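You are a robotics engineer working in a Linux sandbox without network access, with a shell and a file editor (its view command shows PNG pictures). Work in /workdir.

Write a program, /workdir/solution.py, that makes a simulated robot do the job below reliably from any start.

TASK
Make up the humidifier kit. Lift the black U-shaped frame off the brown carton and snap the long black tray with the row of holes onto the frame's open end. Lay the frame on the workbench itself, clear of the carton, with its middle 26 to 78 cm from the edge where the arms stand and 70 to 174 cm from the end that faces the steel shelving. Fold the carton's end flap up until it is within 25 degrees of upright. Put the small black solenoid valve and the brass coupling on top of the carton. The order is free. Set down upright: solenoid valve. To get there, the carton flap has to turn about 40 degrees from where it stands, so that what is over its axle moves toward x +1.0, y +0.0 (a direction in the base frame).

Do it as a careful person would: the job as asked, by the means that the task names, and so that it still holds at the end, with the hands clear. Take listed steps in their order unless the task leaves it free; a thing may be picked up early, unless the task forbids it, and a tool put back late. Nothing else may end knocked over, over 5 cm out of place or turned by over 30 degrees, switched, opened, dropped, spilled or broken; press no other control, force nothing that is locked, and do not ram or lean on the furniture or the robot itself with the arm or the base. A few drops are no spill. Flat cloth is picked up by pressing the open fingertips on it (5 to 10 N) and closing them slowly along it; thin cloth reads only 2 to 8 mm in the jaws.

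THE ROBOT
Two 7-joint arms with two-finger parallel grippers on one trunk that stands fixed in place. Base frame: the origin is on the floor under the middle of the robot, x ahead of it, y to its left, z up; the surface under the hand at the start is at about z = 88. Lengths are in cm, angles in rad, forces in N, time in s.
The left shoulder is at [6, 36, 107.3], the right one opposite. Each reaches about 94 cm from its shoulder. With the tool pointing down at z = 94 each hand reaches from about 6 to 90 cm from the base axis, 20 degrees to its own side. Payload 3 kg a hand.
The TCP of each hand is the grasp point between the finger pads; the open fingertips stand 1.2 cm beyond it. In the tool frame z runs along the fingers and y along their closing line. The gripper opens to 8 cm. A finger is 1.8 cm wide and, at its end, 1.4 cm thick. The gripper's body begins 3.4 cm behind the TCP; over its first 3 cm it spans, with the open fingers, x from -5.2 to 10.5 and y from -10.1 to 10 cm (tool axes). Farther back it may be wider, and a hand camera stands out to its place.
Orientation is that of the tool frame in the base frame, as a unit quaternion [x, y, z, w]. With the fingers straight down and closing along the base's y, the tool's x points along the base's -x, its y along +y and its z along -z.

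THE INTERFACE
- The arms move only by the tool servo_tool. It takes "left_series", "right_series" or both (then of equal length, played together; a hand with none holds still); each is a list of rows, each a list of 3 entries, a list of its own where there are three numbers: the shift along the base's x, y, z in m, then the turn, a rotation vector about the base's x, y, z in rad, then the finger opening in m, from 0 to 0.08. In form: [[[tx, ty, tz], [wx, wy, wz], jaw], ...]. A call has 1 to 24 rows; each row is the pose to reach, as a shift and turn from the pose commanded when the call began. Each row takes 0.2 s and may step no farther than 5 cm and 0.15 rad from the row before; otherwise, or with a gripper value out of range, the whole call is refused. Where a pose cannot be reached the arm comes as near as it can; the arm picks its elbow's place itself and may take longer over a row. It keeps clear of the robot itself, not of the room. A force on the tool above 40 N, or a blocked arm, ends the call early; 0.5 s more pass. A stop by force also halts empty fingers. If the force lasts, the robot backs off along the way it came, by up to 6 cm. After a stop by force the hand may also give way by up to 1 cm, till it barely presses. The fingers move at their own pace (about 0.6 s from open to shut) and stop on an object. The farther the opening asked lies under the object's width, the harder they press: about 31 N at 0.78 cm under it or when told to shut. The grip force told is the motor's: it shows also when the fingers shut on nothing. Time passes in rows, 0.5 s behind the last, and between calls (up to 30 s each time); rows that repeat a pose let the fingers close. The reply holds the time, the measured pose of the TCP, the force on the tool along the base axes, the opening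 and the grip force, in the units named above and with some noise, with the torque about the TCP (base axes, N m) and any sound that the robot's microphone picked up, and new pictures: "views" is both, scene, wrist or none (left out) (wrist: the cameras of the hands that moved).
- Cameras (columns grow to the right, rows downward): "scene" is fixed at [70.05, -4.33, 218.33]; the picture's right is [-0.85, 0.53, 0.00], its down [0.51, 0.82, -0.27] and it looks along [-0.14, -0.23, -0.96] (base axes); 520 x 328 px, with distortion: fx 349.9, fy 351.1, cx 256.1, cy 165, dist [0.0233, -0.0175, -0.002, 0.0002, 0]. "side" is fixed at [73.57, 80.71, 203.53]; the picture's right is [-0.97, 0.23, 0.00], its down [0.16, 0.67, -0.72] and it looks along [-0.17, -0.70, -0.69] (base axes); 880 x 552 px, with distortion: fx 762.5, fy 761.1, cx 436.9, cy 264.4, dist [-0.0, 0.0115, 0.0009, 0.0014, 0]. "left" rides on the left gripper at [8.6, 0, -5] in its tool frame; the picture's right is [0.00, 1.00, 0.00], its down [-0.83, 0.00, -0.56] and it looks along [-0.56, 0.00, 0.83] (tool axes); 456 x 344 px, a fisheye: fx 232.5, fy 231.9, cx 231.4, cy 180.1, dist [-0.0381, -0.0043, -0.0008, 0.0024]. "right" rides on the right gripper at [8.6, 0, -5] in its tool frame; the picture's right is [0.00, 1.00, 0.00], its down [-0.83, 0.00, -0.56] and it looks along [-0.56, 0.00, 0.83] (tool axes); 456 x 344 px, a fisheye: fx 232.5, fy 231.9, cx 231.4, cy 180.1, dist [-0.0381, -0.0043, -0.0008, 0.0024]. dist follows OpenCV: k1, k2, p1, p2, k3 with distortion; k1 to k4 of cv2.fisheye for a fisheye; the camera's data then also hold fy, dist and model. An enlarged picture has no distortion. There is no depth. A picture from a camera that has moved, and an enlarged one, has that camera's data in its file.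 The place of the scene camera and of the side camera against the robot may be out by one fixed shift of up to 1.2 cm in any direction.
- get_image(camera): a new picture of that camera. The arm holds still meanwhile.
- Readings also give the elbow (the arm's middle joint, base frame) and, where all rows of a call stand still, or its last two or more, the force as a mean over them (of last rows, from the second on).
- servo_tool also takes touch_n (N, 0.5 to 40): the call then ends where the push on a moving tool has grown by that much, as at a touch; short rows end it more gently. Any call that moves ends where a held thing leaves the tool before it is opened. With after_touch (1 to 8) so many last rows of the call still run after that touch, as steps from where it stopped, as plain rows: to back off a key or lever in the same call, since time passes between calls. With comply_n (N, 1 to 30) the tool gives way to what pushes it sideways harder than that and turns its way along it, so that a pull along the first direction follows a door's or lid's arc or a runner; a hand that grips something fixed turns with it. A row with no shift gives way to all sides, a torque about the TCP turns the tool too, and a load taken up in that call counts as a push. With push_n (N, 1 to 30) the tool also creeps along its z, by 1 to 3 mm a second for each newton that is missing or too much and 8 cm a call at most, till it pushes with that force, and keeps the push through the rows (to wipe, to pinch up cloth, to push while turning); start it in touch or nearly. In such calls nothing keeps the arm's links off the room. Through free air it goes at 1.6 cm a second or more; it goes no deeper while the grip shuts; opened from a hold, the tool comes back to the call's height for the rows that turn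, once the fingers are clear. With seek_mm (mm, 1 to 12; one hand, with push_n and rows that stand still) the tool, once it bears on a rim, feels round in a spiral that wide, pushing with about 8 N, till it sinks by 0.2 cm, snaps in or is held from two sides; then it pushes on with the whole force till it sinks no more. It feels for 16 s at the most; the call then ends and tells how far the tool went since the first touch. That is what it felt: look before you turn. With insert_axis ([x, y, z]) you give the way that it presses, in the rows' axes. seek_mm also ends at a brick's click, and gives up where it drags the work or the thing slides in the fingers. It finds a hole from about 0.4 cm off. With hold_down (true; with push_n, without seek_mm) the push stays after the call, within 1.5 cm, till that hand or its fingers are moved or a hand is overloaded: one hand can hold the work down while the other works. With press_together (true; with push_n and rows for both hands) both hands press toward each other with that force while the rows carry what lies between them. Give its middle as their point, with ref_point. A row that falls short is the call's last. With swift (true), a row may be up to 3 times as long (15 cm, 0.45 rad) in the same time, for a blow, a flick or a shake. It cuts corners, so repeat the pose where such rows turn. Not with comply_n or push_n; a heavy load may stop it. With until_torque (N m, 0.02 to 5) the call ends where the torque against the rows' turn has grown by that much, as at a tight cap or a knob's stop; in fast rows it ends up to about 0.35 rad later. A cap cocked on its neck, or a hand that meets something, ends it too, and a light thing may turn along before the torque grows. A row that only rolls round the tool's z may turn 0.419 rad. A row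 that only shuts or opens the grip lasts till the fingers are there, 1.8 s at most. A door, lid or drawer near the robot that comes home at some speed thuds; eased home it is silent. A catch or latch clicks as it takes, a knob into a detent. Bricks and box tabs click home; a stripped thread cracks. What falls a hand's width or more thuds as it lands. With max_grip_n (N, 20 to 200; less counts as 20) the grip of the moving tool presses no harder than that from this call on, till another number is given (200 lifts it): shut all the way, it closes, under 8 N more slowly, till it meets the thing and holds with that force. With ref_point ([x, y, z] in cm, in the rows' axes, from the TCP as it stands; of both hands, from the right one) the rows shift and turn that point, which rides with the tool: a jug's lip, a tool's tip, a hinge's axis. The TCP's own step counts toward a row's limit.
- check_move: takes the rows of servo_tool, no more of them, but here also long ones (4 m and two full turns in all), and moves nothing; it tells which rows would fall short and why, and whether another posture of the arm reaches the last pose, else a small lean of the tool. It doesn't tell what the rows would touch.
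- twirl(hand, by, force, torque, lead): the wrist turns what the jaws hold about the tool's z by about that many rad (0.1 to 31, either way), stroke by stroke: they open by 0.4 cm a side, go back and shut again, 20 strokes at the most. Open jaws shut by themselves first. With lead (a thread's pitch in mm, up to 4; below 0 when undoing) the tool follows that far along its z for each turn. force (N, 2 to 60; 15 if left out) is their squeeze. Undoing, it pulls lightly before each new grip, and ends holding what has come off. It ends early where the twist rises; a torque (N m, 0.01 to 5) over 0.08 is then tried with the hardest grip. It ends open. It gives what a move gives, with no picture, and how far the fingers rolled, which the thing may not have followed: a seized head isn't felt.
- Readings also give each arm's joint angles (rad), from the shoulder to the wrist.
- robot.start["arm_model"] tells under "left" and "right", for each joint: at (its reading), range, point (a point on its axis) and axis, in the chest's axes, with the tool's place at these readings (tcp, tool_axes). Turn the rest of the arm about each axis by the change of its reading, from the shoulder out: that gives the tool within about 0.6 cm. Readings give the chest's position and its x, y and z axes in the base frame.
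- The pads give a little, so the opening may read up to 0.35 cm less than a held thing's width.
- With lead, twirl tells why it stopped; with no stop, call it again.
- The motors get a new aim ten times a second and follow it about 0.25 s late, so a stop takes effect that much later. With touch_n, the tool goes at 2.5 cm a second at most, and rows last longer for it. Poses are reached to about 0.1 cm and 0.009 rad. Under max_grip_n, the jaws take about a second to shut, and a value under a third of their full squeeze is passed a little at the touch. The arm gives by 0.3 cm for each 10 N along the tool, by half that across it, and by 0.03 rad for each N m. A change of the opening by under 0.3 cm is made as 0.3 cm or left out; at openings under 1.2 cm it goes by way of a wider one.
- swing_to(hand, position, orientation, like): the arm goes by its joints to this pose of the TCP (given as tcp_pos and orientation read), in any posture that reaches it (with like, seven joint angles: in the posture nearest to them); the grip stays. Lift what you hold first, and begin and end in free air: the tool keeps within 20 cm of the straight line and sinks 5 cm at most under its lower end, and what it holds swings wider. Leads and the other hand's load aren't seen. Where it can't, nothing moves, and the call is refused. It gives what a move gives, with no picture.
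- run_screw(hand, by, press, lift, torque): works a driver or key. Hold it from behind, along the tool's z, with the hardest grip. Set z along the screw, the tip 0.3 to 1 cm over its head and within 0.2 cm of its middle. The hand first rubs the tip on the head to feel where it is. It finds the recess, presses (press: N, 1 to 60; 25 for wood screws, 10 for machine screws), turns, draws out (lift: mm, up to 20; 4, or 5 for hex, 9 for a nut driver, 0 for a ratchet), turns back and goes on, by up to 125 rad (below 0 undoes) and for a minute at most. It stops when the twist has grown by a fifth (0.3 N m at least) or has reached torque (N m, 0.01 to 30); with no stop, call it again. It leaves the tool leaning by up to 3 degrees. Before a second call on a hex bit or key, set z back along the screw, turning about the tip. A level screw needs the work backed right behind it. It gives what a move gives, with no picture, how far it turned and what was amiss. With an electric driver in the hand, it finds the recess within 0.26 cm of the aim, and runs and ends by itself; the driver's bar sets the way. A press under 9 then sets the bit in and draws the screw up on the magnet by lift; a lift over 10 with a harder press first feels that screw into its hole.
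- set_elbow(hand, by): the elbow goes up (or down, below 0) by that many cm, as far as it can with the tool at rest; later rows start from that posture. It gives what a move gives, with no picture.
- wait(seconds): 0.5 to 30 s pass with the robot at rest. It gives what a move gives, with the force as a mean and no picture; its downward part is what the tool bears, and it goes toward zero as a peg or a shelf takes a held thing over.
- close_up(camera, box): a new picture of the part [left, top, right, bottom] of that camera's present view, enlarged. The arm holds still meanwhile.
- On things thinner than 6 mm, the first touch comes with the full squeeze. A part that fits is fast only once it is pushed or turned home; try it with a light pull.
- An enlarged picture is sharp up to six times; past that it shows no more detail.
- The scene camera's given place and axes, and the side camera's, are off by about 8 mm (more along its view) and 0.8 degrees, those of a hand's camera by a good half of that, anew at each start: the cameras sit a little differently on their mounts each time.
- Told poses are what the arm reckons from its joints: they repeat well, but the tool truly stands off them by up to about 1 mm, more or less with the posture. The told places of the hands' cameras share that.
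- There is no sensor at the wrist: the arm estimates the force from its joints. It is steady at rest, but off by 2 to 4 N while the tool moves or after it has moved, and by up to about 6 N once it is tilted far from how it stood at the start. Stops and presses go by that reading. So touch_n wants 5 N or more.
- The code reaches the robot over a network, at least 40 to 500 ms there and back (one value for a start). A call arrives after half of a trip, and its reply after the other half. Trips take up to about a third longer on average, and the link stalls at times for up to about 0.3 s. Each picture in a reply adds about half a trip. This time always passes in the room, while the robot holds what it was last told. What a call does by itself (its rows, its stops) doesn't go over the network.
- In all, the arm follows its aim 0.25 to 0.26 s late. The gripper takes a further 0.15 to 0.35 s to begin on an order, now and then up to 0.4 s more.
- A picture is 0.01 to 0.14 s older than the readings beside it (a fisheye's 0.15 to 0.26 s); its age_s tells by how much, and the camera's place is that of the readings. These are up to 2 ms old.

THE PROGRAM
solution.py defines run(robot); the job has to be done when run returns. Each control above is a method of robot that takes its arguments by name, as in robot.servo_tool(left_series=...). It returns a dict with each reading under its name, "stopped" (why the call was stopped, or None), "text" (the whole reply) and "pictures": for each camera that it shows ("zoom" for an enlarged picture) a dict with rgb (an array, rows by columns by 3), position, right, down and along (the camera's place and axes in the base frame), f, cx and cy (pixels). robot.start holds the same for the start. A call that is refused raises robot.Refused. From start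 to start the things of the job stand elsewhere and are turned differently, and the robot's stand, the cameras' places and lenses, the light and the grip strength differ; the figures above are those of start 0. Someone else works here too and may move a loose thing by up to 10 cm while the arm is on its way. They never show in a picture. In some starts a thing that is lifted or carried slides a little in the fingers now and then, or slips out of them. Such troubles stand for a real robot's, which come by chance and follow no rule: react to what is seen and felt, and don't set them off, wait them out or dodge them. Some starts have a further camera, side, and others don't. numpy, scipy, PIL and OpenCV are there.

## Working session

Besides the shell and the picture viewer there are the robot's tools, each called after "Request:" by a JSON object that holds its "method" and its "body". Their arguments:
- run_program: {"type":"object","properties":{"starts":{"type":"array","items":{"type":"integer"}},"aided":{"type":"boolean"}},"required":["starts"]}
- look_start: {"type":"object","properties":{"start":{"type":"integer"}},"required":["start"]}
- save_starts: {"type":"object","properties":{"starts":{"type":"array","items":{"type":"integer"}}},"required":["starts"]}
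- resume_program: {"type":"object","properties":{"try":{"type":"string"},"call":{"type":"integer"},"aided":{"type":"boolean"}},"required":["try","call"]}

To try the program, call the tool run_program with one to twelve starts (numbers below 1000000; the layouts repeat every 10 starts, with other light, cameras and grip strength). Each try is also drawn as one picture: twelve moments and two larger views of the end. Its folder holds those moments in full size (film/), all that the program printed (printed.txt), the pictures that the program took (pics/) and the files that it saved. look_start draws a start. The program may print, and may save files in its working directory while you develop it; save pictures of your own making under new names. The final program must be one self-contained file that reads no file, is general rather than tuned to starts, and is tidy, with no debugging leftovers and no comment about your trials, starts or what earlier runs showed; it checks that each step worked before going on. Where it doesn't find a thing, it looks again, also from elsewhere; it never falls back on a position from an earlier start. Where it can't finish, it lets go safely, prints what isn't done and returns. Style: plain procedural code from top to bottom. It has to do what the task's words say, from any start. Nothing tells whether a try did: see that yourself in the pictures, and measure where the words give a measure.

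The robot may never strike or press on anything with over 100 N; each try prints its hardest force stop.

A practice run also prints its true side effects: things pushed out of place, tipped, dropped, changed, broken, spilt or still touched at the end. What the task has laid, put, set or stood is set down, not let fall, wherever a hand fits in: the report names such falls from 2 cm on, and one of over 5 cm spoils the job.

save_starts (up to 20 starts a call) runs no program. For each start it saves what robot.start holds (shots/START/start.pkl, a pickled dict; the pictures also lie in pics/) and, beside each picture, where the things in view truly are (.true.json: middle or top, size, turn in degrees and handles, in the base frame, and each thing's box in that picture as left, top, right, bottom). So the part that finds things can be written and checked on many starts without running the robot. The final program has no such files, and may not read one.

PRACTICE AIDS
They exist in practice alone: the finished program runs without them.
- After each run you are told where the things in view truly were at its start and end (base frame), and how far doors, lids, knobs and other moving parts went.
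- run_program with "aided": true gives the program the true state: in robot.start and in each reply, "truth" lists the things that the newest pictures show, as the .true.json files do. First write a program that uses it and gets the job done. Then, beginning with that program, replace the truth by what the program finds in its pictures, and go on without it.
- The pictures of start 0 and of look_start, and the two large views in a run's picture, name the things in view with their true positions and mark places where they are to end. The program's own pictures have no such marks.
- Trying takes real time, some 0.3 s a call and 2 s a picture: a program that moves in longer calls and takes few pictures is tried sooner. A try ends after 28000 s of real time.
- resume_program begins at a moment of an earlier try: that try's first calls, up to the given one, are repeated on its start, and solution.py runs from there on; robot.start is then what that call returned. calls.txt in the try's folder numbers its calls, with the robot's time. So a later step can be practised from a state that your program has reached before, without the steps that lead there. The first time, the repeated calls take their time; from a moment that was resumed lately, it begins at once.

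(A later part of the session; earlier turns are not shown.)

```bash
cd /workdir; cat p4_move.py; cat p3_find.py
```

```text
# ---------------------------------------------------------------- moving

DOWN = Rotation.from_quat([0, 1, 0, 0])
SHOULDERS = {"left": np.array([6.0, 36.0]), "right": np.array([6.0, -36.0])}
PARKS = {"left": np.array([40.0, 45.0, 122.0]), "right": np.array([40.0, -55.0, 122.0])}
OTHER = {"left": "right", "right": "left"}
NOW, JAWS, HELD, DROPPED = {}, {}, {}, set()


class Setback(Exception):
    """A step has not worked; the job goes on from a fresh look."""


def tool(hand):
    return np.array(NOW[hand + "_tcp_pos"], float), Rotation.from_quat(NOW[hand + "_orientation"])


def bearing(hand, point):
    x, y = point[:2] - SHOULDERS[hand]
    return np.degrees(np.arctan2(y, x))


def farther(hand, pose, distance):
    return pose[0] + distance * unit(np.r_[pose[0][:2] - SHOULDERS[hand], 0]), pose[1]


def raised(pose, height):
    return pose[0] + height * UP, pose[1]


def withdrawn(pose, distance):
    return at(pose, -distance * UP), pose[1]


def path(start, goal, pace):
    """Poses from start to goal. Turns go by way of the neutral heading, which spares the wrist's stops."""
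    a, b = ((pose[1] * DOWN.inv()).as_rotvec() for pose in (start, goal))
    count = int(max(np.linalg.norm(goal[0] - start[0]) / pace, np.linalg.norm(b - a) / 0.12)) + 1
    return [(start[0] + s * (goal[0] - start[0]), Rotation.from_rotvec(a + s * (b - a)) * DOWN)
            for s in np.arange(1, count + 1) / count]


def series(hand, poses):
    place, rotation = tool(hand)
    return {hand + "_series": [[((p - place) / 100).tolist(), (r * rotation.inv()).as_rotvec().tolist(), JAWS[hand] / 100]
                               for p, r in poses]}


def send(robot, hand, poses, **options):
    """Plays up to 24 poses and keeps track of what the hands hold. Tells whether the hand got to the last one."""
    NOW.update(robot.servo_tool(**series(hand, poses), **options))
    stop = NOW["stopped"] or ""
    for holder, (name, seat) in list(HELD.items()):
        PLACES[name] = chain(tool(holder), seat)
        if NOW[holder + "_width"] < 1.5 or (holder == hand and "left the tool" in stop):
            del HELD[holder]
            DROPPED.add(name)
            PLACES[name] = settled(name, PLACES[name])
            raise Setback(f"the {name} slipped out of the hand")
    if stop and "touch_n" not in options:
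        raise Setback(f"the {hand} arm was stopped")
    return not stop and "out of reach" not in NOW["text"]


def play(robot, hand, poses, **options):
    return all(send(robot, hand, poses[i:i + 24], **options) for i in range(0, len(poses), 24))


def move(robot, hand, goal, pace, **options):
    return play(robot, hand, path(tool(hand), goal, pace), **options)


def nudge(robot, hand, shift):
    place, rotation = tool(hand)
    send(robot, hand, [(place + shift, rotation)] * 2)


def set_jaw(robot, hand, opening):
    JAWS[hand] = opening
    send(robot, hand, [tool(hand)] * 4)


def hand_solids(opening):
    """Boxes in the tool frame around the gripper's body, its camera and its fingers."""
    tip = box((-0.9, 0.9), (opening / 2, opening / 2 + 1.5), (-0.6, 1.2))
    link = box((-1, 1), (opening / 2 + 0.8, opening / 2 + 2.6), (-3.4, -0.6))
    housings = [box((-5.2, 5.2), (-10.1, 10.1), (-20, -3.4)), box((0, 11), (-5, 5), (-12, -3.4))]
    return housings + mirrored(tip, 1) + mirrored(link, 1)


def headroom(solids, pose):
    corners = at(pose, np.vstack(solids))
    return np.min(corners[:, 2] - level(corners))


def elbowroom(solids, pose, things):
    """How far the boxes around these solids, carried by the pose, stay from the things."""
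    gaps = [np.inf]
    for name, place in things.items():
        points = at(chain(inverse(pose), place), SHAPES[name]["marks"][:, 0])
        gaps += [np.maximum(solid.min(0) - points, points - solid.max(0)).max(1).min() for solid in solids]
    return min(gaps)


def in_reach(robot, hand, poses):
    fewer = poses[:-4:len(poses) // 20 + 1] + poses[-4:]
    return "every row is in reach" in robot.check_move(**series(hand, fewer))["text"]


def stepped(poses):
    """The same way, with each climb made straight up."""
    steps = poses[:1]
    for pose in poses[1:]:
        rise = pose[0][2] - steps[-1][0][2]
        steps += (path(steps[-1], raised(steps[-1], rise), 0.7) if rise > 0.5 else []) + [pose]
    return steps


def route(hand, goal):
    """Poses to the goal, over the straight line and clear of all things; None if there is no such way.

    A load is carried low, so that it doesn't fall far if it slips; a small one stays low until it has to climb.
    """
    name, seat = HELD.get(hand, (None, None))
    solids = hand_solids(NOW[hand + "_width"]) + ([body(name, seat)] if name else [])
    start, things = tool(hand), besides(name)
    pace, lowest, margin = (2.2, 3.2, 3.0) if name else (3.3, 7.0, 1.9)

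    def room(pose):
        return min(headroom(solids, pose), elbowroom(solids, pose, things))

    def free_height(pose):
        floor = BENCH + lowest + pose[0][2] - at(pose, np.vstack(solids))[:, 2].min()
        heights = np.arange(max(floor, min(start[0][2], goal[0][2]) if name else pose[0][2]), BENCH + 45, 0.7)
        return next((z for z in heights if room(raised(pose, z - pose[0][2])) > margin), max(pose[0][2], BENCH + 45))

    if room(goal) < 0.2:
        return None
    line = [start] + path(start, goal, pace)
    past = np.subtract.outer(range(len(line)), range(len(line)))
    slopes = np.where((past < 0) & (name in SMALL), 99, pace)
    heights = np.array([free_height(pose) for pose in line])
    heights[[0, -1]] = np.maximum(heights[[0, -1]], (start[0][2], goal[0][2]))
    heights = np.max(heights - slopes * np.maximum(np.abs(past) - 1, 0), axis=1)
    over = [raised(pose, z - pose[0][2]) for pose, z in zip(line, heights)]
    if name in SMALL:
        over = stepped(over)
    legs = ((path(start, over[0], pace), room(start)), (over, margin), (path(over[-1], goal, pace), room(goal)))
    if all(room(pose) > min(least, margin) - 0.6 for poses, least in legs for pose in poses):
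        return [pose for poses, _ in legs for pose in poses]
    return None


def unstretch(robot, hand):
    """Draws the hand in if the elbow is nearly straight, where few ways lead on."""
    if NOW[hand + "_joint angles"][3] < 0.7:
        play(robot, hand, route(hand, raised(farther(hand, tool(hand), -8), 2)) or [])


def travel(robot, hand, options):
    """Each option is a list of poses. Goes to the first pose of the first option that can be done, and tells which."""
    unstretch(robot, hand)
    for index, (goal, *onward) in enumerate(options):
        poses = route(hand, goal)
        if poses and in_reach(robot, hand, poses + onward) and play(robot, hand, poses):
            if not onward or in_reach(robot, hand, onward):
                return index
    return None


def go(robot, hand, options):
    index = travel(robot, hand, options)
    if index is None and options and park(robot, hand):
        index = travel(robot, hand, options)
    if index is None:
        raise Setback(f"the {hand} hand has no free way")
    return index


def park(robot, hand):
    """Takes an empty hand out of the way, and tells whether it has moved."""
    if hand in HELD or np.linalg.norm(tool(hand)[0] - PARKS[hand]) < 1:
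        return False
    if travel(robot, hand, [[(PARKS[hand], DOWN)]]) is None:
        move(robot, hand, raised(tool(hand), max(PARKS[hand][2] - tool(hand)[0][2], 0)), 3)
        NOW.update(robot.swing_to(hand=hand, position=PARKS[hand].tolist(), orientation=DOWN.as_quat().tolist()))
    return True


# ---------------------------------------------------------------- looking

SIGHT = np.array([-0.378, 0.0, 0.926])
SURVEYS = {"left": ((48, -5), (48, 22), (78, 10), (48, 56)), "right": ((45, -30), (72, -25), (72, -60), (45, -62))}
VIEW_DISTANCES = {"frame": 32, "kit": 32, "carton": 32, "tray": 24, "valve": 20, "coupling": 20}


def photo(robot, hand):
    send(robot, hand, [tool(hand)] * 2, views="wrist")
    return develop(NOW["pictures"][hand], hand, tool(hand), NOW[hand + "_width"])


def aims(lean, yaw, aside=0):
    """Turns of the tool for a view: the wanted one, then ones that reach farther."""
    return [turn("yz", lean - 12 * k, yaw + aside * (1 - 0.2 * k)) * DOWN for k in range(4)]


def look(robot, hand, target, distance, rotations):
    """A list with a picture of the target from the first of these views that is well in reach, or an empty list."""
    views = [(target - rotation.apply(far * SIGHT + LENS_PLACE), rotation)
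             for far in (distance, distance + 7) for rotation in rotations]
    if travel(robot, hand, [[view, farther(hand, view, 2)] for view in views]) is None:
        return []
    return [dict(photo(robot, hand), aim=target)]


def survey(robot, hand):
    park(robot, OTHER[hand])
    park(robot, hand)
    return [picture for x, y in SURVEYS[hand] for picture in look(robot, hand, np.array([x, y, BENCH]), 42, aims(22, 0))]


def hand_for(name):
    return "left" if name in ("frame", "kit") or (name in SMALL and PLACES[name][0][1] > 20) else "right"


def inspect(robot, name):
    """Looks at a thing's last known place from three sides, and tells whether it is there or nearby."""
    hand, target = hand_for(name), PLACES[name][0]
    park(robot, OTHER[hand])
    pictures = [picture for lean, aside in ((8, -55), (8, 55), (22, 0))
                for picture in look(robot, hand, target, VIEW_DISTANCES[name], aims(lean, bearing(hand, target), aside))]
    if len(pictures) < 2 or not recognise(pictures, name, 13):
        return False
    if name == "tray" and tilt(PLACES[name]) < 1:
        PLACES[name] = fit(pictures, SHAPES[name], PLACES[name], besides(name), FLAT, spans=(3, 2.5, 2, 2), learn=True)
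    if name == "kit" and not tray_seated(pictures, PLACES["kit"]):
        PLACES["frame"] = PLACES.pop("kit")
        raise Setback("the tray has come off the frame")
    return True


def locate(robot, name):
    """Finds a thing where it was last seen, or else anywhere on the bench."""
    if name in PLACES and inspect(robot, name):
        return
    for hand in ("left", "right") if name in ("frame", "kit", "carton") else ("right", "left"):
        if hand not in HELD and recognise(survey(robot, hand), name, 34) and inspect(robot, name):
            return
    raise Setback(f"the {name} is not to be seen")


# ---------------------------------------------------------------- recognising the things

PLACES = {}
FLAT = np.array([1.5, 1.5, 0.01, 0.02, 0.02, 6.0])
LOOSE = np.array([1.5, 1.5, 1.0, 6.0, 6.0, 6.0])
SURE = 0.5


def on_carton(points, margin=0.0):
    local = at(inverse(PLACES["carton"]), points)
    return np.all(np.abs(local[..., :2]) < CARTON_SIZE[:2] / 2 - margin, axis=-1)


def level(points):
    """The height of the surface under the points."""
    return BENCH + (CARTON_SIZE[2] * on_carton(points) if "carton" in PLACES else 0)


def body(name, pose):
    return at(pose, SHAPES[name]["corners"])


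def upright(name, place, yaw):
    return chain((np.asarray(place, float), turn("z", yaw)), resting(SHAPES[name], SHAPES[name]["rests"][0]))


def settled(name, pose):
    """The thing upright on the surface under this pose."""
    return upright(name, (*pose[0][:2], BENCH if name == "carton" else level(pose[0])), heading(pose))


def besides(*names):
    return {name: pose for name, pose in PLACES.items() if name not in names}


def judged(pictures, name, guess, slack):
    """The fitted pose, led by how well the two pictures that bear it out best do so."""
    pose = fit(pictures, SHAPES[name], guess, besides(name), slack)
    views = [agreement(picture, SHAPES[name], pose, besides(name)) for picture in pictures]
    return np.mean(sorted(share * min(1, seen / 0.6) for share, seen in views)[-2:]), pose


def polished(pictures, name, guess, slack, pivot=None):
    """The best of the fits that begin at the guess and at poses around it, turned about the pivot."""
    best = judged(pictures, name, guess, slack)
    for step in np.vstack([np.diag(slack), -np.diag(slack)])[np.tile(slack > 0.4, 2)]:
        (place, rotation), twist = best[1], Rotation.from_rotvec(step[3:], degrees=True)
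        middle = place if pivot is None else pivot
        moved = middle + twist.apply(place - middle) + step[:3], twist * rotation
        trial = judged(pictures, name, moved, slack)
        if trial[0] > best[0] + 0.01:
            best = trial
    return best


def search(pictures, name, radius):
    """The best fits, unlike each other, of a thing that rests within this radius of the pictures' aims."""
    found, leaders = [], []
    for picture, height in itertools.product(pictures, (BENCH, BENCH + CARTON_SIZE[2])):
        for guess in guesses(picture, name, height, picture["aim"], radius):
            if name in ("frame", "kit") or height == (BENCH if name == "carton" else level(guess[0])):
                found.append(judged(pictures, name, guess, FLAT))
    for _, pose in sorted(found, key=itemgetter(0), reverse=True):
        if all(np.abs(body(name, pose) - body(name, leader)).max() > 1 for leader in leaders):
            leaders.append(pose)
    flips = (0, 180) if name in ("frame", "kit") else (0,)
    return [polished(pictures, name, (place, turn("z", flip) * rotation), FLAT)
            for place, rotation in leaders[:3] for flip in flips]


def recognise(pictures, name, radius):
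    """Notes a thing's place if the pictures show it, where it was or elsewhere, and tells whether they do."""
    if not pictures:
        return False
    share, pose = judged(pictures, name, settled(name, PLACES[name]), FLAT) if name in PLACES else (0, None)
    if share < 0.72 or tilt(pose) > 10:
        share, pose = max([(share, pose)] + search(pictures, name, radius), key=itemgetter(0))
        if share > 0 and name != "carton":
            leaning = polished(pictures, name, pose, LOOSE)
            if leaning[0] > share + 0.1:
                share, pose = leaning
    if share > SURE:
        PLACES[name] = pose
    return share > SURE


def tray_seated(pictures, frame):
    return any(agreement(picture, SHAPES["tray"], chain(frame, TRAY_SEAT), {"frame": frame})[0] > 0.35 for picture in pictures)


def straight_edge(pictures, xs, ys, axis):
    """Where the clearest straight edge at the bench's height crosses this axis."""
    steps = []
    for picture in pictures:
        colours = np.log(cv2.GaussianBlur(picture["rgb"].astype(np.float32), (0, 0), 0.8) + 10)
        colours[np.isnan(picture["maps"][..., 0])] = np.nan
        strip = np.moveaxis(sample(colours, pixels(picture, lens(picture), plane_grid(xs, ys, BENCH))), axis, 0)
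        steps.append(np.nan_to_num(np.abs(strip[4:] - strip[:-4]).max(2)))
    return (xs, ys)[axis][2 + np.percentile(np.max(steps, axis=0), 25, axis=1).argmax()]


def flap_angle(picture):
    """The flap's angle from upright, read off its upper fold: the outermost edge with brown card on its inner side."""
    angles = np.arange(-5, 70, 0.5)
    folds = FLAP_AXLE + turn("y", -angles).apply(FLAP_HEIGHT * UP)
    lines = folds[:, None] + box((0,), range(-9, 10), (0,))
    inner, outer = (at(PLACES["carton"], (lines + (s, 0, 0)).reshape(-1, 3)).reshape(lines.shape) for s in (0.15, -0.15))
    brown = [sample(picture["maps"], pixels(picture, lens(picture), side))[..., 2] for side in (inner, outer)]
    drop = np.nan_to_num(brown[0] - brown[1]).mean(1)
    peaks = (drop[1:-1] >= drop[:-2]) & (drop[1:-1] > drop[2:]) & (drop[1:-1] > 0.2)
    return angles[1:-1][peaks].max() if peaks.any() else np.inf
```

```bash
cd /workdir; cat p1_models.py; cat p2_vision.py
```

```text
"""Make up the humidifier kit with two arms and their hand cameras.

Lengths are in cm, angles in degrees, forces in N. A pose is (position, rotation) in the base frame.
"""
import itertools
from operator import itemgetter

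import cv2
import numpy as np
from scipy.spatial import ConvexHull
from scipy.spatial.transform import Rotation

BENCH = 88.0
UP = np.array([0.0, 0.0, 1.0])
LENS_PLACE = np.array([8.6, 0.0, -5.0])
NOTHING, PLAIN, BROWN, GREY, BLACK, HOLE, BRASS = range(7)
MAP_OF_TONE = np.array([0, 0, 2, 0, 0, 0, 1])
CARTON_SIZE = np.array([34.6, 26.4, 5.0])
FLAP_AXLE, FLAP_HEIGHT = np.array([-17.4, 0.0, -4.9]), 4.55
SMALL = "valve", "coupling"
HOLE_PITCH = 3.775
TRAY_SEAT = np.array([0.0, -17.5, 0.0]), Rotation.from_euler("x", 90, degrees=True)


# ---------------------------------------------------------------- geometry

def unit(v):
    return v / (np.linalg.norm(v, axis=-1, keepdims=True) + 1e-12)


def turn(axes, *angles):
    """Turns about the named fixed axes, one after the other."""
    return Rotation.from_euler(axes, angles if len(angles) > 1 else angles[0], degrees=True)


def at(pose, points):
    return pose[0] + pose[1].apply(points)


def chain(a, b):
    return at(a, b[0]), a[1] * b[1]


def inverse(pose):
    return -pose[1].inv().apply(pose[0]), pose[1].inv()


def heading(pose):
    x = pose[1].apply([1, 0, 0])
    return np.degrees(np.arctan2(x[1], x[0]))


def tilt(pose):
    return np.degrees(np.arccos(np.clip(pose[1].apply(UP)[2], -1, 1)))


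# ---------------------------------------------------------------- shapes of the things

def box(xs, ys, zs):
    return np.array(list(itertools.product(xs, ys, zs)), float)


def rod(axis, ends, radius, sides, middle=(0, 0, 0)):
    """Corners of a regular prism along the x or z axis."""
    a = np.arange(sides) * 2 * np.pi / sides
    rings = [np.c_[np.full(sides, end), radius * np.cos(a), radius * np.sin(a)] for end in ends]
    return np.roll(np.vstack(rings), axis, axis=1) + middle


def mirrored(corners, axis):
    return [corners, corners * np.where(np.arange(3) == axis, -1, 1)]


def shape(parts, gap=0.5, rests=((0, 0),), yaws=range(0, 180, 5)):
    """A thing made of convex parts, each given as (corners, tone).

    gap spaces the marks on its edges, rests are its stable turns about z and x, yaws the headings that a search tries.
    """
    planes, marks = [], []
    for corners, _ in parts:
        hull = ConvexHull(corners)
        faces = hull.equations
        planes.append(np.resize(np.unique(faces.round(5) + 0.0, axis=0), (10, 4)))
        for i, k in itertools.product(range(len(faces)), range(3)):
            j = hull.neighbors[i, k]
            a, b = corners[np.delete(hull.simplices[i], k)]
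            length = np.linalg.norm(b - a)
            if j > i and faces[i, :3] @ faces[j, :3] < 0.9999 and length > 0.7 * gap:
                count = int(min(round(length / gap), 24))
                marks += [[a + s * (b - a), (b - a) / length, faces[i, :3], faces[j, :3]]
                          for s in (np.arange(count) + 0.5) / count]
    return dict(corners=np.vstack([corners for corners, _ in parts]), tones=np.array([tone for _, tone in parts]),
                planes=np.array(planes), marks=np.array(marks), rests=[turn("zx", *rest) for rest in rests], yaws=yaws)


def toned(tone, *parts):
    return [(corners, tone) for corners in parts]


def frame_parts():
    """Origin in the middle, the open end toward -y."""
    web = np.vstack([box((13.12, 13.22), (-19.8, 17.9), (-2.72, 2.72)), box((13.56,), (-19.8, 17.9), (0,))])
    rail = np.vstack([box((12.22,), (-19.4, 17.9), (2.52, 2.66)), box((13.43,), (-19.4, 17.9), (2.6, 2.8))])
    rails = [r for half in mirrored(rail, 2) for r in mirrored(half, 0)]
    end = np.vstack([box((-13.2, 13.2), (15.63, 17.9), (-2.38, 2.38)), box((0,), (18.76,), (-2.38, 2.38))])
    return toned(BLACK, *mirrored(web, 0), *rails, end, box((-0.9, 0.9), (18, 19.8), (-0.8, 0.8)))


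def tray_parts():
    """Origin in the middle, long along x, the flanged open side up."""
    sides = mirrored(box((-12.75, 12.75), (2.05, 2.25), (0.1, 2.4)), 1)
    ends = mirrored(box((12.61, 12.75), (-2.05, 2.05), (0.1, 2.4)), 0)
    flanges = mirrored(box((-11.38, 11.38), (2.25, 3.53), (2.2, 2.4)), 1)
    tabs = mirrored(box((12.75, 13.22), (-1.65, 1.65), (2.2, 2.4)), 0)
    skirts = mirrored(box((-12.05, 12.05), (2.2, 2.39), (-2.5, -0.7)), 1)
    floor = box((-12.75, 12.75), (-2.25, 2.25), (-0.7, 0.1))
    holes = [rod(2, (0.1, 0.55), 0.87, 8, (HOLE_PITCH * (i - 2.5), 0, 0)) for i in range(6)]
    return toned(BLACK, *sides, *ends, *flanges, *tabs, *skirts, floor) + toned(HOLE, *holes)


def kit_parts():
    return frame_parts() + [(at(TRAY_SEAT, corners), min(tone, BLACK)) for corners, tone in tray_parts()]


def valve_parts():
    """Origin under the middle of the foot, the ports along x."""
    nuts = mirrored(rod(0, (2.27, 3.35), 0.72, 6, (0, 0, 1.2)), 0)
    pipe, cap = rod(0, (-2.27, 2.27), 0.45, 6, (0, 0, 1.2)), rod(2, (5.3, 5.9), 0.62, 6)
    body, coil = box((-1.5, 1.5), (-0.95, 0.95), (0, 2.2)), box((-1.53, 1.53), (-1.5, 1.5), (2.3, 5.3))
    return toned(BRASS, *nuts, pipe, cap, body) + toned(BLACK, coil)


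def coupling_parts():
    """Origin in the middle, long along x."""
    return toned(BRASS, *mirrored(rod(0, (1.0, 2.55), 1.5, 6), 0), rod(0, (-1, 1), 1.05, 8))


def carton_parts():
    """Origin in the middle of the top, the flap toward -x."""
    printed, body = box((-16.7, 16.7), (-12.53, 12.18), (0, 0.02)), box((-17.3, 17.3), (-13.2, 13.2), (-5, 0))
    return [(printed, BROWN), (body, PLAIN)]


def finger_parts(jaw=8.0):
    """In the tool frame: the pale backs and links of the fingers, and their dark pads."""
    back = box((-0.9, 0.9), (0.93, 1.43), (-0.6, 0.95))
    link = np.vstack([box((-0.9, 0.9), (0.8, 1.57), (-0.6,)), box((-0.9, 0.9), (1.51, 2.53), (-2,))])
    pad = box((-0.9, 0.9), (0.05, 0.93), (-0.6, 0.95))
    return [(corners, tone) for part, tone in ((back, BROWN), (link, BROWN), (pad, PLAIN))
            for corners in mirrored(part + (0, jaw / 2, 0), 1)]


def knuckles(jaw):
    return mirrored(box((-1.0, 1.0), (jaw / 2 + 0.7, jaw / 2 + 2.6), (-3.4, -2)), 1)


SHAPES = {
    "fingers": shape(finger_parts(), gap=0.2),
    "frame": shape(frame_parts(), yaws=range(0, 360, 4)),
    "tray": shape(tray_parts(), rests=((0, 0), (0, 76), (0, -76), (0, 180))),
    "kit": shape(kit_parts(), rests=((0, -1.1),), yaws=range(0, 360, 4)),
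    "valve": shape(valve_parts(), gap=0.3, yaws=range(0, 360, 15),
                   rests=((0, 0), (0, 70), (0, 90), (50, 102), (-50, 102), (90, 117), (0, 138), (0, 180))),
    "coupling": shape(coupling_parts(), gap=0.3, rests=((0, 0), (90, 90)), yaws=range(0, 180, 15)),
    "carton": shape(carton_parts(), yaws=range(-88, 90, 4)),
}


# ---------------------------------------------------------------- pictures

MOUNTS = {}
BENCH_COLOUR = {}


def lens(picture, mount=None):
    """The camera's pose, corrected by what has been learnt about its mount."""
    mount = MOUNTS[picture["hand"]]["error"] if mount is None else mount
    return chain(picture["told"], (mount[:3], Rotation.from_rotvec(mount[3:])))


def pixels(picture, camera, points):
    local = (points - camera[0]) @ camera[1].as_matrix()
    radius = np.hypot(local[..., 0], local[..., 1]) + 1e-9
    angle = np.minimum(np.arctan2(radius, local[..., 2]), 1.6)
    scale = angle * np.polyval(np.r_[picture["dist"][::-1], 1], angle ** 2) / radius
    return np.stack([picture["cx"] + picture["f"] * scale * local[..., 0],
                     picture["cy"] + picture["fy"] * scale * local[..., 1]], -1).astype(np.float32)


def sample(image, places):
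    return cv2.remap(image, places, None, cv2.INTER_LINEAR, borderValue=(np.nan,) * 4)


def ramp(values, zero, one):
    return np.clip((values - zero) / (one - zero), 0, 1)


def plane_grid(xs, ys, z):
    return np.stack(np.meshgrid(xs, ys, [z], indexing="ij"), -1)[:, :, 0]


def develop(raw, hand, tool, jaw):
    """Adds maps of how dark, brass, brown and bench-like each pixel is; NaN where the own hand hides the view."""
    picture = dict(raw, hand=hand, tool=tool)
    axes = np.column_stack([raw["right"], raw["down"], raw["along"]])
    picture["told"] = np.array(raw["position"], float), Rotation.from_matrix(axes)
    MOUNTS.setdefault(hand, dict(error=np.zeros(6), weight=np.diag([0.6 ** -2] * 3 + [0.008 ** -2] * 3)))
    camera = lens(picture)
    rgb = cv2.GaussianBlur(raw["rgb"].astype(np.float32), (0, 0), 0.6)
    rows, columns = np.indices(rgb.shape[:2])
    hidden = (np.hypot(columns - raw["cx"], rows - raw["cy"]) > 0.98 * raw["f"]).astype(np.uint8)
    body = [box((-3, 3.4), (y, y + 1), (-4.2, -3.4)) for y in range(-10, 10)]
    for corners in [corners for corners, _ in finger_parts(jaw)] + knuckles(jaw) + body:
        outline = cv2.convexHull(pixels(picture, camera, at(tool, corners)).astype(np.int32))
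        cv2.fillConvexPoly(hidden, outline, 1)
    rgb[cv2.dilate(hidden, np.ones((9, 9), np.uint8)) > 0] = np.nan
    if hand not in BENCH_COLOUR:
        ground = plane_grid(np.arange(40.0, 95), np.arange(-80.0, 40), BENCH)
        colours = sample(rgb, pixels(picture, camera, ground)).reshape(-1, 3)
        BENCH_COLOUR[hand] = np.nanmedian(colours[np.ptp(colours, axis=1) < 0.3 * colours.max(1)], axis=0)
    relative = (rgb + 6) / (BENCH_COLOUR[hand] + 6)
    light = relative.mean(2)
    red, blue = np.log(relative[..., 0] / relative[..., 1]), np.log(relative[..., 2] / relative[..., 1])
    brown = ramp(red, 0.02, 0.22) * ramp(light, 0.45, 0.9)
    glint = ramp(light, 1.9, 2.6) * ramp(red, 0.17, 0.12)
    brass = np.maximum(ramp(-blue - red, 0.0, 0.14) * ramp(red, 0.03, 0.11) * ramp(light, 0.3, 0.5), glint)
    dark = np.clip(1.3 - light, 0, 1.3) * 1.4 * (1 - brass)
    bench = ramp(np.hypot(red, blue), 0.13, 0.07) * ramp(light, 0.45, 0.6) * ramp(light, 1.8, 1.5)
    picture["maps"] = np.dstack([dark, brass, brown, bench]).astype(np.float32)
    return picture


def cast(model, pose, eye, points):
    """Along the lines from the eye through the points: where the model is met (1 at the point), and the tone there.

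    Black plastic that faces up shines with the room's light and looks grey.
    """
    axes = pose[1].as_matrix()
    normals = model["planes"][..., :3] @ axes.T
    rate = ((points - eye) @ normals.reshape(-1, 3).T).reshape(-1, *normals.shape[:2]) + 1e-12
    reach = -(normals @ (eye - pose[0]) + model["planes"][..., 3]) / rate
    entries = np.where(rate < 0, reach, -np.inf)
    enter, leave = entries.max(2), np.where(rate > 0, reach, np.inf).min(2)
    enter[(enter > leave) | (leave < 0)] = np.inf
    rows, part = np.arange(len(points)), enter.argmin(1)
    tone = model["tones"][part]
    tone[(tone == BLACK) & (normals[part, entries[rows, part].argmax(1), 2] > 0.6)] = GREY
    return enter[rows, part], np.where(np.isfinite(enter[rows, part]), tone, NOTHING)


def outline(picture, camera, model, pose, others):
    """The model's visible edges between two tones: places, directions to the paler side, maps to read, pixel sizes."""
    eye = camera[0]
    marks = model["marks"] @ pose[1].as_matrix().T
    spots = marks[:, 0] + pose[0]
    facing = np.einsum("nk,nfk->nf", spots - eye, marks[:, 2:]).min(1) < 0
    spots, along = spots[facing], marks[facing, 1]
    unhidden = cast(model, pose, eye, spots + 0.02 * unit(marks[facing, 2] + marks[facing, 3]))[0] > 0.997
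    spots, along = spots[unhidden], along[unhidden]
    across = unit(np.cross(spots - eye, along))
    size = np.linalg.norm(spots - eye, axis=1) / picture["f"]
    sides = np.array([cast(model, pose, eye, spots + s * size[:, None] * across)[1] for s in (-1.5, -0.1, 0.1, 1.5)])
    tones = sides.max(0)
    one, other = sides[:2], sides[2:]
    seen = ((one.min(0) > other.max(0)) | (other.min(0) > one.max(0))) & (tones > PLAIN)
    outward = across * np.sign(sides[1] - sides[2])[:, None]
    spots, outward, tones, size = spots[seen], outward[seen], tones[seen], size[seen]
    seen = np.ones(len(spots), bool)
    for (name, other), s in itertools.product(others.items(), (-4, 4)):
        reach, tone = cast(SHAPES[name], other, eye, spots + s * size[:, None] * outward)
        seen &= (reach > 1) & (tone <= BROWN)
    return spots[seen], outward[seen], MAP_OF_TONE[tones[seen]], size[seen]


def profiles(picture, camera, marks, steps):
    """Each outline point's tone map, read across the outline at these steps (pixels, outward)."""
    spots, outward, tones, size = marks
    if not len(spots):
        return np.zeros((0, len(steps)))
    lines = spots[:, None] + (outward * size[:, None])[:, None] * steps[:, None]
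    return sample(picture["maps"], pixels(picture, camera, lines))[np.arange(len(spots)), :, tones]


def edge_offsets(picture, camera, marks, span):
    """How far outside each outline point the picture's edge lies, and how much that can be trusted."""
    steps = np.arange(-span - 1.5, span + 1.6, 0.5)
    values = profiles(picture, camera, marks, steps)
    drop, steps = np.nan_to_num(values[:, :-4] - values[:, 4:]), steps[2:-2]
    peaks = (drop[:, 1:-1] >= drop[:, :-2]) & (drop[:, 1:-1] > drop[:, 2:])
    merit = np.minimum(drop[:, 1:-1], 0.5) * peaks * np.exp(-0.7 * (steps[1:-1] / span) ** 2)
    rows, best = np.arange(len(drop)), merit.argmax(1) + 1
    before, peak, after = drop[rows, best - 1], drop[rows, best], drop[rows, best + 1]
    shift = np.clip(0.5 * (after - before) / np.maximum(2 * peak - before - after, 1e-6), -0.5, 0.5)
    return (steps[best] + 0.5 * shift) * marks[3], ramp(merit.max(1, initial=0), 0.04, 0.25)


def agreement(picture, model, pose, others):
    """The share of the model's outline that the picture bears out, and the share that is in view."""
    camera = lens(picture)
    marks = outline(picture, camera, model, pose, others)
    values = profiles(picture, camera, marks, np.array([-2.0, -1.2, 1.2, 2.0]))
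    drop = values[:, :2].max(1, initial=0) - values[:, 2:].min(1, initial=9)
    known = np.isfinite(drop)
    return ramp(drop[known], 0.1, 0.35).sum() / (known.sum() + 3), known.sum() / (len(drop) + 1e-9)


def fit(pictures, model, pose, others, slack, spans=(9, 6, 4, 3, 2.5, 2.5), learn=False):
    """Moves the model until its outline lies on the edges of one hand's pictures.

    slack is how far the pose may be out along and about the base axes. With learn, the camera's mount is fitted too.
    """
    mount = MOUNTS[pictures[0]["hand"]]
    error, start = mount["error"].copy(), pose
    prior = np.zeros((12, 12))
    prior[:6, :6] = np.diag(np.r_[slack[:3], np.radians(slack[3:])] ** -2.0)
    prior[6:, 6:] = mount["weight"] if learn else 1e9 * np.eye(6)
    for span in spans:
        rows, offsets, weights, sizes = [], [], [], []
        for picture in pictures:
            camera = lens(picture, error)
            spots, outward, _, size = marks = outline(picture, camera, model, pose, others)
            offset, trust = edge_offsets(picture, camera, marks, span)
            axes = camera[1].as_matrix()
            rows.append(np.hstack([outward, np.cross(spots - pose[0], outward),
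                                   -outward @ axes, -np.cross(spots - camera[0], outward) @ axes]))
            offsets.append(offset)
            weights.append(trust / (1.5 * size) ** 2)
            sizes.append(size)
        rows, offsets, weights, sizes = (np.concatenate(v) for v in (rows, offsets, weights, sizes))
        strayed = np.r_[pose[0] - start[0], (pose[1] * start[1].inv()).as_rotvec(), error - mount["error"]]
        step = np.zeros(12)
        for width in (1.0, 0.5, 0.25, 0.25):
            robust = weights / (1 + ((offsets - rows @ step) / (width * span * sizes)) ** 2)
            normal = rows.T @ (rows * robust[:, None]) + prior
            step = np.linalg.solve(normal, rows.T @ (robust * offsets) - prior @ strayed)
        pose = pose[0] + step[:3], Rotation.from_rotvec(step[3:6]) * pose[1]
        error += step[6:]
    if learn:
        doubt = np.linalg.inv(normal)[6:, 6:] + np.diag([0.03] * 3 + [0.0005] * 3) ** 2
        mount.update(error=error, weight=np.linalg.inv(doubt))
    return pose


def pale(picture):
    light = cv2.GaussianBlur(picture["rgb"].mean(2, dtype=np.float32), (0, 0), 0.6) / 200
    return dict(picture, maps=np.dstack([light] * 3))


def learn_mount(picture):
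    """Finds the open fingers in the picture, and from them how the camera sits."""
    picture = pale(picture)
    camera, model = picture["told"], SHAPES["fingers"]
    spots, outward, _, size = outline(picture, camera, model, picture["tool"], {})
    shifts = box(*[np.arange(-1.8, 1.81, 0.15)] * 3)
    moved = spots - camera[1].apply(shifts)[:, None]
    inside, outside = (sample(picture["maps"], pixels(picture, camera, moved + s * size[:, None] * outward))[..., 0]
                       for s in (-3, 3))
    MOUNTS[picture["hand"]]["error"][:3] = shifts[np.nan_to_num(np.minimum(inside - outside, 0.4)).sum(1).argmax()]
    fit([picture], model, picture["tool"], {}, np.full(6, 1e-4), spans=(5, 3, 2, 2), learn=True)
    return agreement(picture, model, picture["tool"], {})[0]


def resting(model, rotation):
    """The pose of a model that lies turned like this on a surface at height 0."""
    return -UP * rotation.apply(model["corners"])[:, 2].min(), rotation


def stencil(model, rest):
    """How a resting model looks from above: groups of points, each with a map to read, and which must exceed which."""
    pose = resting(model, rest)
    corners = at(pose, model["corners"])
    low, high = corners.min(0), corners.max(0)
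    ground = plane_grid(np.arange(low[0] - 5, high[0] + 5, 0.25), np.arange(low[1] - 5, high[1] + 5, 0.25), 0)
    eye, points = 1e4 * UP, ground.reshape(-1, 3)
    reach, tones = cast(model, pose, eye, points)
    apart = 0.25 * cv2.distanceTransform((tones == NOTHING).reshape(ground.shape[:2]).astype(np.uint8), cv2.DIST_L2, 3)
    ring = np.abs(apart.ravel() - 0.9 - 0.25 * high[2]) < 0.5
    points[:, 2] = np.where(tones == NOTHING, high[2] / 2, eye[2] * (1 - np.minimum(reach, 1)))
    chance = np.random.default_rng(0)
    points[tones == GREY, 2] *= chance.uniform(0.3, 1, np.sum(tones == GREY))
    outward = (points - (low + high) / 2)[:, :2] / (high - low + 3)[:2]
    side = np.hstack([outward, -outward]).argmax(1)
    main = MAP_OF_TONE[tones.max()]
    own = (tones > PLAIN) & (MAP_OF_TONE[tones] == main)
    groups = {"own": (own, main), **{k: (ring & (side == k), main) for k in range(4)}}
    contrasts = [("own", k) for k in range(4)]
    if np.any(tones == HOLE):
        groups.update(holes=(tones == HOLE, main), floor=(tones == GREY, main))
        contrasts += [("holes", "floor")] * 2
    if np.any((tones > PLAIN) & ~own):
        groups["rest"] = (tones > PLAIN) & ~own, main
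        contrasts += [("own", "rest")] * 2
    return pose, {key: (chance.permutation(points[chosen])[:60 if key == "own" else 20], index)
                  for key, (chosen, index) in groups.items()}, contrasts


def guesses(picture, name, level, middle, radius):
    """The likeliest poses of a thing that rests at this level within radius of the middle."""
    model, cell = SHAPES[name], 0.6
    margin = int((np.linalg.norm(model["corners"], axis=1).max() + 6) / cell)
    inner = int(radius / cell)
    steps = cell * np.arange(-inner - margin, inner + margin + 1)
    camera, count = lens(picture), 2 * inner + 1
    maps = np.nan_to_num(np.maximum(picture["maps"][..., :3] * (1.7, 1, 1) - (0.6, 0, 0), 0)).astype(np.float32)
    maps = cv2.GaussianBlur(maps, (0, 0), 0.7)
    layers = [np.nan_to_num(sample(maps, pixels(picture, camera, plane_grid(middle[0] + steps, middle[1] + steps, z))))
              .transpose(2, 0, 1).copy() for z in level + np.arange(9.0)]
    found = []
    for rest in model["rests"]:
        pose, groups, contrasts = stencil(model, rest)
        best, best_yaw = np.full((count, count), -np.inf), np.zeros((count, count))
        for yaw in model["yaws"]:
            means = {}
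            for key, (points, index) in groups.items():
                cells = np.rint(turn("z", yaw).apply(points) / (cell, cell, 1) + (margin, margin, 0)).astype(int)
                means[key] = sum(layers[k][index, i:i + count, j:j + count] for i, j, k in cells) / len(cells)
            steps_up = np.tanh([means[high] - means[low] for high, low in contrasts])
            score = (steps_up.mean(0) + steps_up.min(0)) / 2
            best_yaw[score > best] = yaw
            best = np.maximum(best, score)
        for _ in range(3):
            i, j = np.unravel_index(best.argmax(), best.shape)
            place = np.array([middle[0] + steps[margin + i], middle[1] + steps[margin + j], level])
            found.append(chain((place, turn("z", best_yaw[i, j])), pose))
            best[max(i - 4, 0):i + 5, max(j - 4, 0):j + 5] = -np.inf
    return found
```

```bash
cd /workdir; cat dbg.py; echo ------; cat e26.py; echo -----; cat e27.py; echo ----; cat mkprobe.py; echo ---; cat dl.py ds.py; ls runs | tail -30; ls /workdir/pics | tail -5; ls / 
```

```text
# ======== DEBUG
import pickle, time
NAMES={'frame':'new pad frame','kit':'new pad frame','tray':'clean distribution tray','valve':'solenoid valve','coupling':'brass coupling','carton':'water panel carton'}
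LOG=[];TRUTH={};EV=[]
def show(ps): return f"{np.round(ps[0],2).tolist()} {np.round(ps[1].as_euler('xyz',degrees=True),1).tolist()}"
def terr(n,ps):
    t=TRUTH.get(NAMES[n])
    if not t: return ''
    c={'carton':(0,0,-2.5),'valve':(0,0,2.95)}.get(n,(0,0,0))
    return f" err{np.round(at(ps,c)-t['centre'],2).tolist()} y{t['yaw']} t{t['tilt']}"
OUT=[]
def print(*a,end='\n'): OUT.append(' '.join(map(str,a))+end)
def say(*a): print(f"[{NOW.get('time',0):.0f}|{len(LOG)}|c{CALLS[0]}]",*a)
CALLS=[0]
class Counted:
    def __init__(s,r): s.r=r;s.start=r.start;s.Refused=r.Refused
    def __getattr__(s,k):
        CALLS[0]+=1;return getattr(s.r,k)
_photo=photo
def photo(robot,hand):
    p=_photo(robot,hand)
    t=NOW.get('truth')
    if t is not None:
        TRUTH.clear();TRUTH.update({o['name']:o for o in (t['things'] if isinstance(t,dict) else t)})
    p['n']=len(LOG)
    LOG.append(dict(raw=NOW['pictures'][hand],hand=hand,tool=tool(hand),jaw=NOW[hand+'_width'],truth=dict(TRUTH),places=dict(PLACES),held=dict(HELD),
        mounts={h:dict(m) for h,m in MOUNTS.items()},colour=dict(BENCH_COLOUR),time=NOW['time']))
    return p
_polished=polished;LAST=[]
def polished(pictures,name,guess,slack,pivot=None):
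    r=_polished(pictures,name,guess,slack,pivot);LAST.append(r);return r
_recognise=recognise
def recognise(pictures,name,radius):
    LAST.clear();t=time.time();EV.append(('recognise',name,radius,[p['n'] for p in pictures],[p['aim'] for p in pictures],dict(PLACES)))
    r=_recognise(pictures,name,radius)
    say('rec',name,radius,r,[round(float(x[0]),2) for x in LAST] or round(float(LJ[0]),2),(show(PLACES[name])+terr(name,PLACES[name])) if r else '',f'{time.time()-t:.0f}s')
    return r
_judged=judged;LJ=[0]
def judged(pictures,name,guess,slack):
    r=_judged(pictures,name,guess,slack);LJ[0]=r[0]
    if np.array_equal(slack,FLAT/2):
        EV.append(('hover',name,pictures[0]['n'],guess));say('hover',name,round(r[0],2),np.round(r[1][0]-guess[0],2).tolist(),terr(name,r[1]))
    return r
_measure_frame=measure_frame
def measure_frame(robot):
    LAST.clear();b=PLACES['frame']
    try:_measure_frame(robot)
    finally: EV.append(('air',len(LOG)-1,b));say('air',[round(float(x[0]),2) for x in LAST],'delta',show(chain(inverse(b),PLACES['frame'])),terr('frame',PLACES['frame']))
_slide_in=slide_in
def slide_in(robot,frame,offset):
    r=_slide_in(robot,frame,offset);say('slide',offset,r);return r
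_nudge=nudge
def nudge(robot,hand,shift):
    _nudge(robot,hand,shift)
    TRACE.append(f"{-NOW['right_wrist_force'][1]:.0f}/{NOW['left_tcp_pos'][1]-NOW['right_tcp_pos'][1]:.2f}"+('S' if 'snap' in NOW['text'] else ''))
TRACE=[]
_press_home=press_home
def press_home(robot,inward):
    TRACE.clear()
    try: return _press_home(robot,inward)
    finally: say('press',' '.join(TRACE[5:]))
_snap_tray=snap_tray
def snap_tray(robot):
    _snap_tray(robot);say('snapped')
_move=move
def move(robot,hand,goal,pace,**o):
    if pace==0.3: say('sag',np.round(goal[0]-tool(hand)[0],2).tolist())
    a=tool('left')[0];r=_move(robot,hand,goal,pace,**o)
    if pace==0.15: say('down',r,round(tool(hand)[0][2]-goal[0][2]-0.3,2),'w',NOW[hand+'_width'])
    if pace==0.4 and slant(goal)>70: say('out',np.round(tool('left')[0]-a,2).tolist())
    return r
_flap_angle=flap_angle
def flap_angle(p):
    r=_flap_angle(p);say('flap',r,TRUTH.get('carton flap',{}).get('now'));return r
_send=send
def send(robot,hand,poses,**o):
    try: return _send(robot,hand,poses,**o)
    finally:
        if NOW['stopped'] and not (o.get('touch_n')==6): say('STOP',hand,NOW['stopped'][:75],NOW[hand+'_tcp_pos'])
        if 'out of reach' in NOW['text']: say('SHORT',hand,NOW['text'][NOW['text'].find('out of reach'):][:170].split('\n')[0])
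        if 'thud' in NOW['text']: say('thud')
_take=take
def take(robot,hand,name):
    _take(robot,hand,name);say('took',name,'w',NOW[hand+'_width'],'g',NOW[hand+'_grasp_force'],'slant',round(slant(tool(hand))),'lean',round(slant(HELD[hand][1])))
_set_down=set_down
def set_down(robot,hand,spots):
    n=HELD[hand][0];_set_down(robot,hand,spots);say('set',n,show(PLACES[n]))
_get_bearings=get_bearings
def get_bearings(robot):
    r=_get_bearings(robot);say('edges',round(ROOM['edge'],1),round(ROOM['end'],1));return r
_run=run
def run(robot):
    t=time.time()
    try: _run(Counted(robot))
    finally:
        say('real',round(time.time()-t));pickle.dump(dict(log=LOG,ev=EV,room=ROOM),open('data.pkl','wb'))
        open('log.txt','w').write(''.join(OUT))
        import sys;sys.stdout.write(''.join(l for l in OUT if l.startswith(('Setback','Not done','The kit')))[-400:])
_topple=topple
def topple(robot,hand,name):
    r=_topple(robot,hand,name);say('topple',name,r);return r
_drag_clear=drag_clear
def drag_clear(robot,hand,name):
    _drag_clear(robot,hand,name);say('dragged',name)
------

def tell(*a): __import__('sys').stdout.write(' '.join(map(str,a))+'\n')
import re
def nudge(robot,hand,shift):
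    _nudge(robot,hand,shift)
    m=re.search(r'.*(snap|click|thud|crack|heard).*',NOW['text'])
    tell(np.round(shift[1],2),np.round(NOW['right_wrist_force']),np.round(NOW['left_torque'],1),np.round(tool('left')[0]-tool('right')[0],2),NOW['right_width'],m and m.group(0)[:150])
def _run(robot):
    NOW.update(robot.start);JAWS.update(left=0,right=0)
    def pic():
        robot.get_image(camera='left');robot.get_image(camera='right')
        r=robot.get_image(camera='side') if 'side' in robot.start['pictures'] else None
    pic()
    tell(press_home(robot,tool('right')[1].apply(UP)))
    pic()
    around_tray = chain(inverse(tool("left")), tool("right"))
    for f in (lambda:set_jaw(robot, "right", 8),lambda:move(robot, "right", chain(tool("left"), around_tray), 0.3),
        lambda:move(robot, "right", withdrawn(tool("right"), 4), 0.4),lambda:move(robot, "right", withdrawn(tool("right"), 6), 2)):
        f();m=re.search(r'.*(snap|click|thud|crack|heard).*',NOW['text']);tell(NOW['left_wrist_force'],NOW['left_torque'],tool('left')[0],m and m.group(0)[:150])
    pic()
-----

def tell(*a): __import__('sys').stdout.write(' '.join(map(str,a))+'\n')
import re
def _run(robot):
    NOW.update(robot.start);JAWS.update(left=0,right=0)
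    def st(tag):
        NOW.update(robot.servo_tool(**series('right',[tool('right')]*2),views='both'))
        t=NOW['truth'];t={o['name']:o for o in (t['things'] if isinstance(t,dict) else t)}
        f,y=t.get('new pad frame',{}),t.get('clean distribution tray',{})
        tell(tag,'F',f.get('centre'),f.get('foot_top_z'),'T',y.get('centre'),y.get('foot_top_z'),y.get('tilt'),'R',show(tool('right')),'L',show(tool('left')),NOW['left_width'],NOW['left_grasp_force'],NOW['right_wrist_force'],NOW['left_torque'][0],re.findall(r'heard.*',NOW['text']))
    st('before')
    tell(press_home(robot,tool('right')[1].apply(UP)))
    st('pressed')
    around_tray = chain(inverse(tool("left")), tool("right"))
    set_jaw(robot, "right", 8);st('open')
    move(robot, "right", chain(tool("left"), around_tray), 0.3);st('follow')
    for k in range(4):
        move(robot, "right", withdrawn(tool("right"), 1), 0.4);st('out'+str(re.findall(r'heard.*',NOW['text'])))
----
"""usage: mkprobe.py RUN PIC probe.py  -> solution.py with the state of that picture and run() = probe(robot)"""
import sys,pickle,base64,zlib,subprocess,numpy as np
subprocess.run(['./build.sh','dbg.py'])
D=pickle.load(open(f'runs/{sys.argv[1]}/data.pkl','rb'));d=D['log'][int(sys.argv[2])]
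room=dict(D['room']);room['bare']=np.round(room['bare'],1).astype(np.float32)
pl=lambda p:(p[0].tolist(),p[1].as_quat().tolist())
st=dict(mounts={h:{k:v.tolist() for k,v in m.items()} for h,m in d['mounts'].items()},colour={h:c.tolist() for h,c in d['colour'].items()},
  places={n:pl(p) for n,p in d['places'].items()},held={h:(n,pl(p)) for h,(n,p) in d['held'].items()},room={k:np.asarray(v).tolist() for k,v in room.items()})
blob=base64.b64encode(zlib.compress(pickle.dumps(st)))
s=open('solution.py').read()+f'''
import base64,zlib
def restore(robot):
    st=pickle.loads(zlib.decompress(base64.b64decode({blob!r})))
    up=lambda p:(np.array(p[0]),Rotation.from_quat(p[1]))
    MOUNTS.update({{h:{{k:np.array(v) for k,v in m.items()}} for h,m in st['mounts'].items()}})
    BENCH_COLOUR.update({{h:np.float32(c) for h,c in st['colour'].items()}})
    PLACES.update({{n:up(p) for n,p in st['places'].items()}});HELD.update({{h:(n,up(p)) for h,(n,p) in st['held'].items()}})
    ROOM.update(st['room']);ROOM['bare']=np.float32(ROOM['bare'])
    NOW.update(robot.start);JAWS.update({{h:0 if h in HELD else round(NOW[h+'_width']) for h in OTHER}})
def _run(robot):
    restore(robot);probe(robot)
def tell(*a): __import__('sys').stdout.write(' '.join(map(str,a))+'\\n')
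'''+open(sys.argv[3]).read()
open('solution.py','w').write(s)
---
import sys,pickle,time
exec(open('clean.py').read())
from ds import mont
NAMES={'frame':'new pad frame','kit':'new pad frame','tray':'clean distribution tray','valve':'solenoid valve','coupling':'brass coupling','carton':'water panel carton'}
def data(run): return pickle.load(open(f'runs/{run}/data.pkl','rb'))
def pic(D,i):
    d=D['log'][i];MOUNTS.clear();MOUNTS.update({h:dict(m) for h,m in d['mounts'].items()});BENCH_COLOUR.clear();BENCH_COLOUR.update(d['colour'])
    PLACES.clear();PLACES.update(d['places']);HELD.clear();HELD.update(d['held'])
    p=develop(d['raw'],d['hand'],d['tool'],d['jaw']);p['truth']=d['truth'];p['n']=i;return p
def draw(p,things,k=2,crop=None,g=0.7):
    im=(255*(p['rgb']/255.)**g).astype(np.uint8)
    im[np.isnan(p['maps'][...,0])]//=np.array([1,2,2],np.uint8)
    im=cv2.resize(im,None,fx=k,fy=k,interpolation=cv2.INTER_CUBIC)
    cam=lens(p)
    for n,ps in things.items():
        m=outline(p,cam,SHAPES[n],ps,{a:b for a,b in things.items() if a!=n})
        for (u,v),t in zip(pixels(p,cam,m[0]),m[2]):
            cv2.circle(im,(int(((u+.5)*k-.5)*8),int(((v+.5)*k-.5)*8)),6,[(0,255,0),(255,0,0),(0,255,255)][t],-1,shift=3)
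    if crop is not None:
        u,v=(pixels(p,cam,np.array(crop[0],float))*k).astype(int);h=crop[1]
        im=cv2.copyMakeBorder(im,h,h,h,h,0)[v:v+2*h,u:u+2*h]
    return im
def show(ps): return np.round(ps[0],2).tolist(),np.round(ps[1].as_euler('xyz',degrees=True),2).tolist()
if __name__=='__main__':
    D=data(sys.argv[1]);ids=[int(a) for a in sys.argv[3:]]
    ims=[]
    for i in ids:
        p=pic(D,i);ims.append(draw(p,dict(PLACES),k=1))
    mont(ims,ids,int(sys.argv[2]))
import pickle,cv2,numpy as np,sys
def load(run): return pickle.load(open(f'runs/{run}/data.pkl','rb'))
def mont(ims,tags,cols,out='v/t.png',g=1.0):
    H=max(i.shape[0] for i in ims);W=max(i.shape[1] for i in ims);o=[]
    for i,tg in zip(ims,tags):
        if i.ndim==2: i=np.dstack([i]*3)
        t=np.zeros((H,W,3),np.uint8);t[:i.shape[0],:i.shape[1]]=(255*(i[...,::-1]/255.)**g).astype(np.uint8)
        cv2.putText(t,str(tg),(3,14),0,0.5,(0,255,255),1);o.append(t)
    while len(o)%cols:o.append(o[0]*0)
    cv2.imwrite(out,np.vstack([np.hstack(o[i:i+cols]) for i in range(0,len(o),cols)]))
if __name__=='__main__':
    D=load(sys.argv[1]); a,b=int(sys.argv[2]),int(sys.argv[3])
    mont([d['pic']['rgb'] for d in D[a:b]],[d['tag'] for d in D[a:b]],4)
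057_start53
057_start60
058_start35
058_start40
058_start44
058_start55
058_start57
059_start70
059_start71
059_start72
059_start73
059_start74
059_start75
059_start76
059_start77
059_start78
059_start79
060_start80
060_start81
060_start82
060_start83
060_start84
060_start85
060_start86
060_start87
060_start88
060_start89
061_start81
062_start81
063_start81
bin
container_info.json
dev
etc
home
include
lib
lib64
libexec
lost+found
mnt
nix
old_root
opt
proc
root
sbin
share
sys
tmp
usr
var
workdir
```

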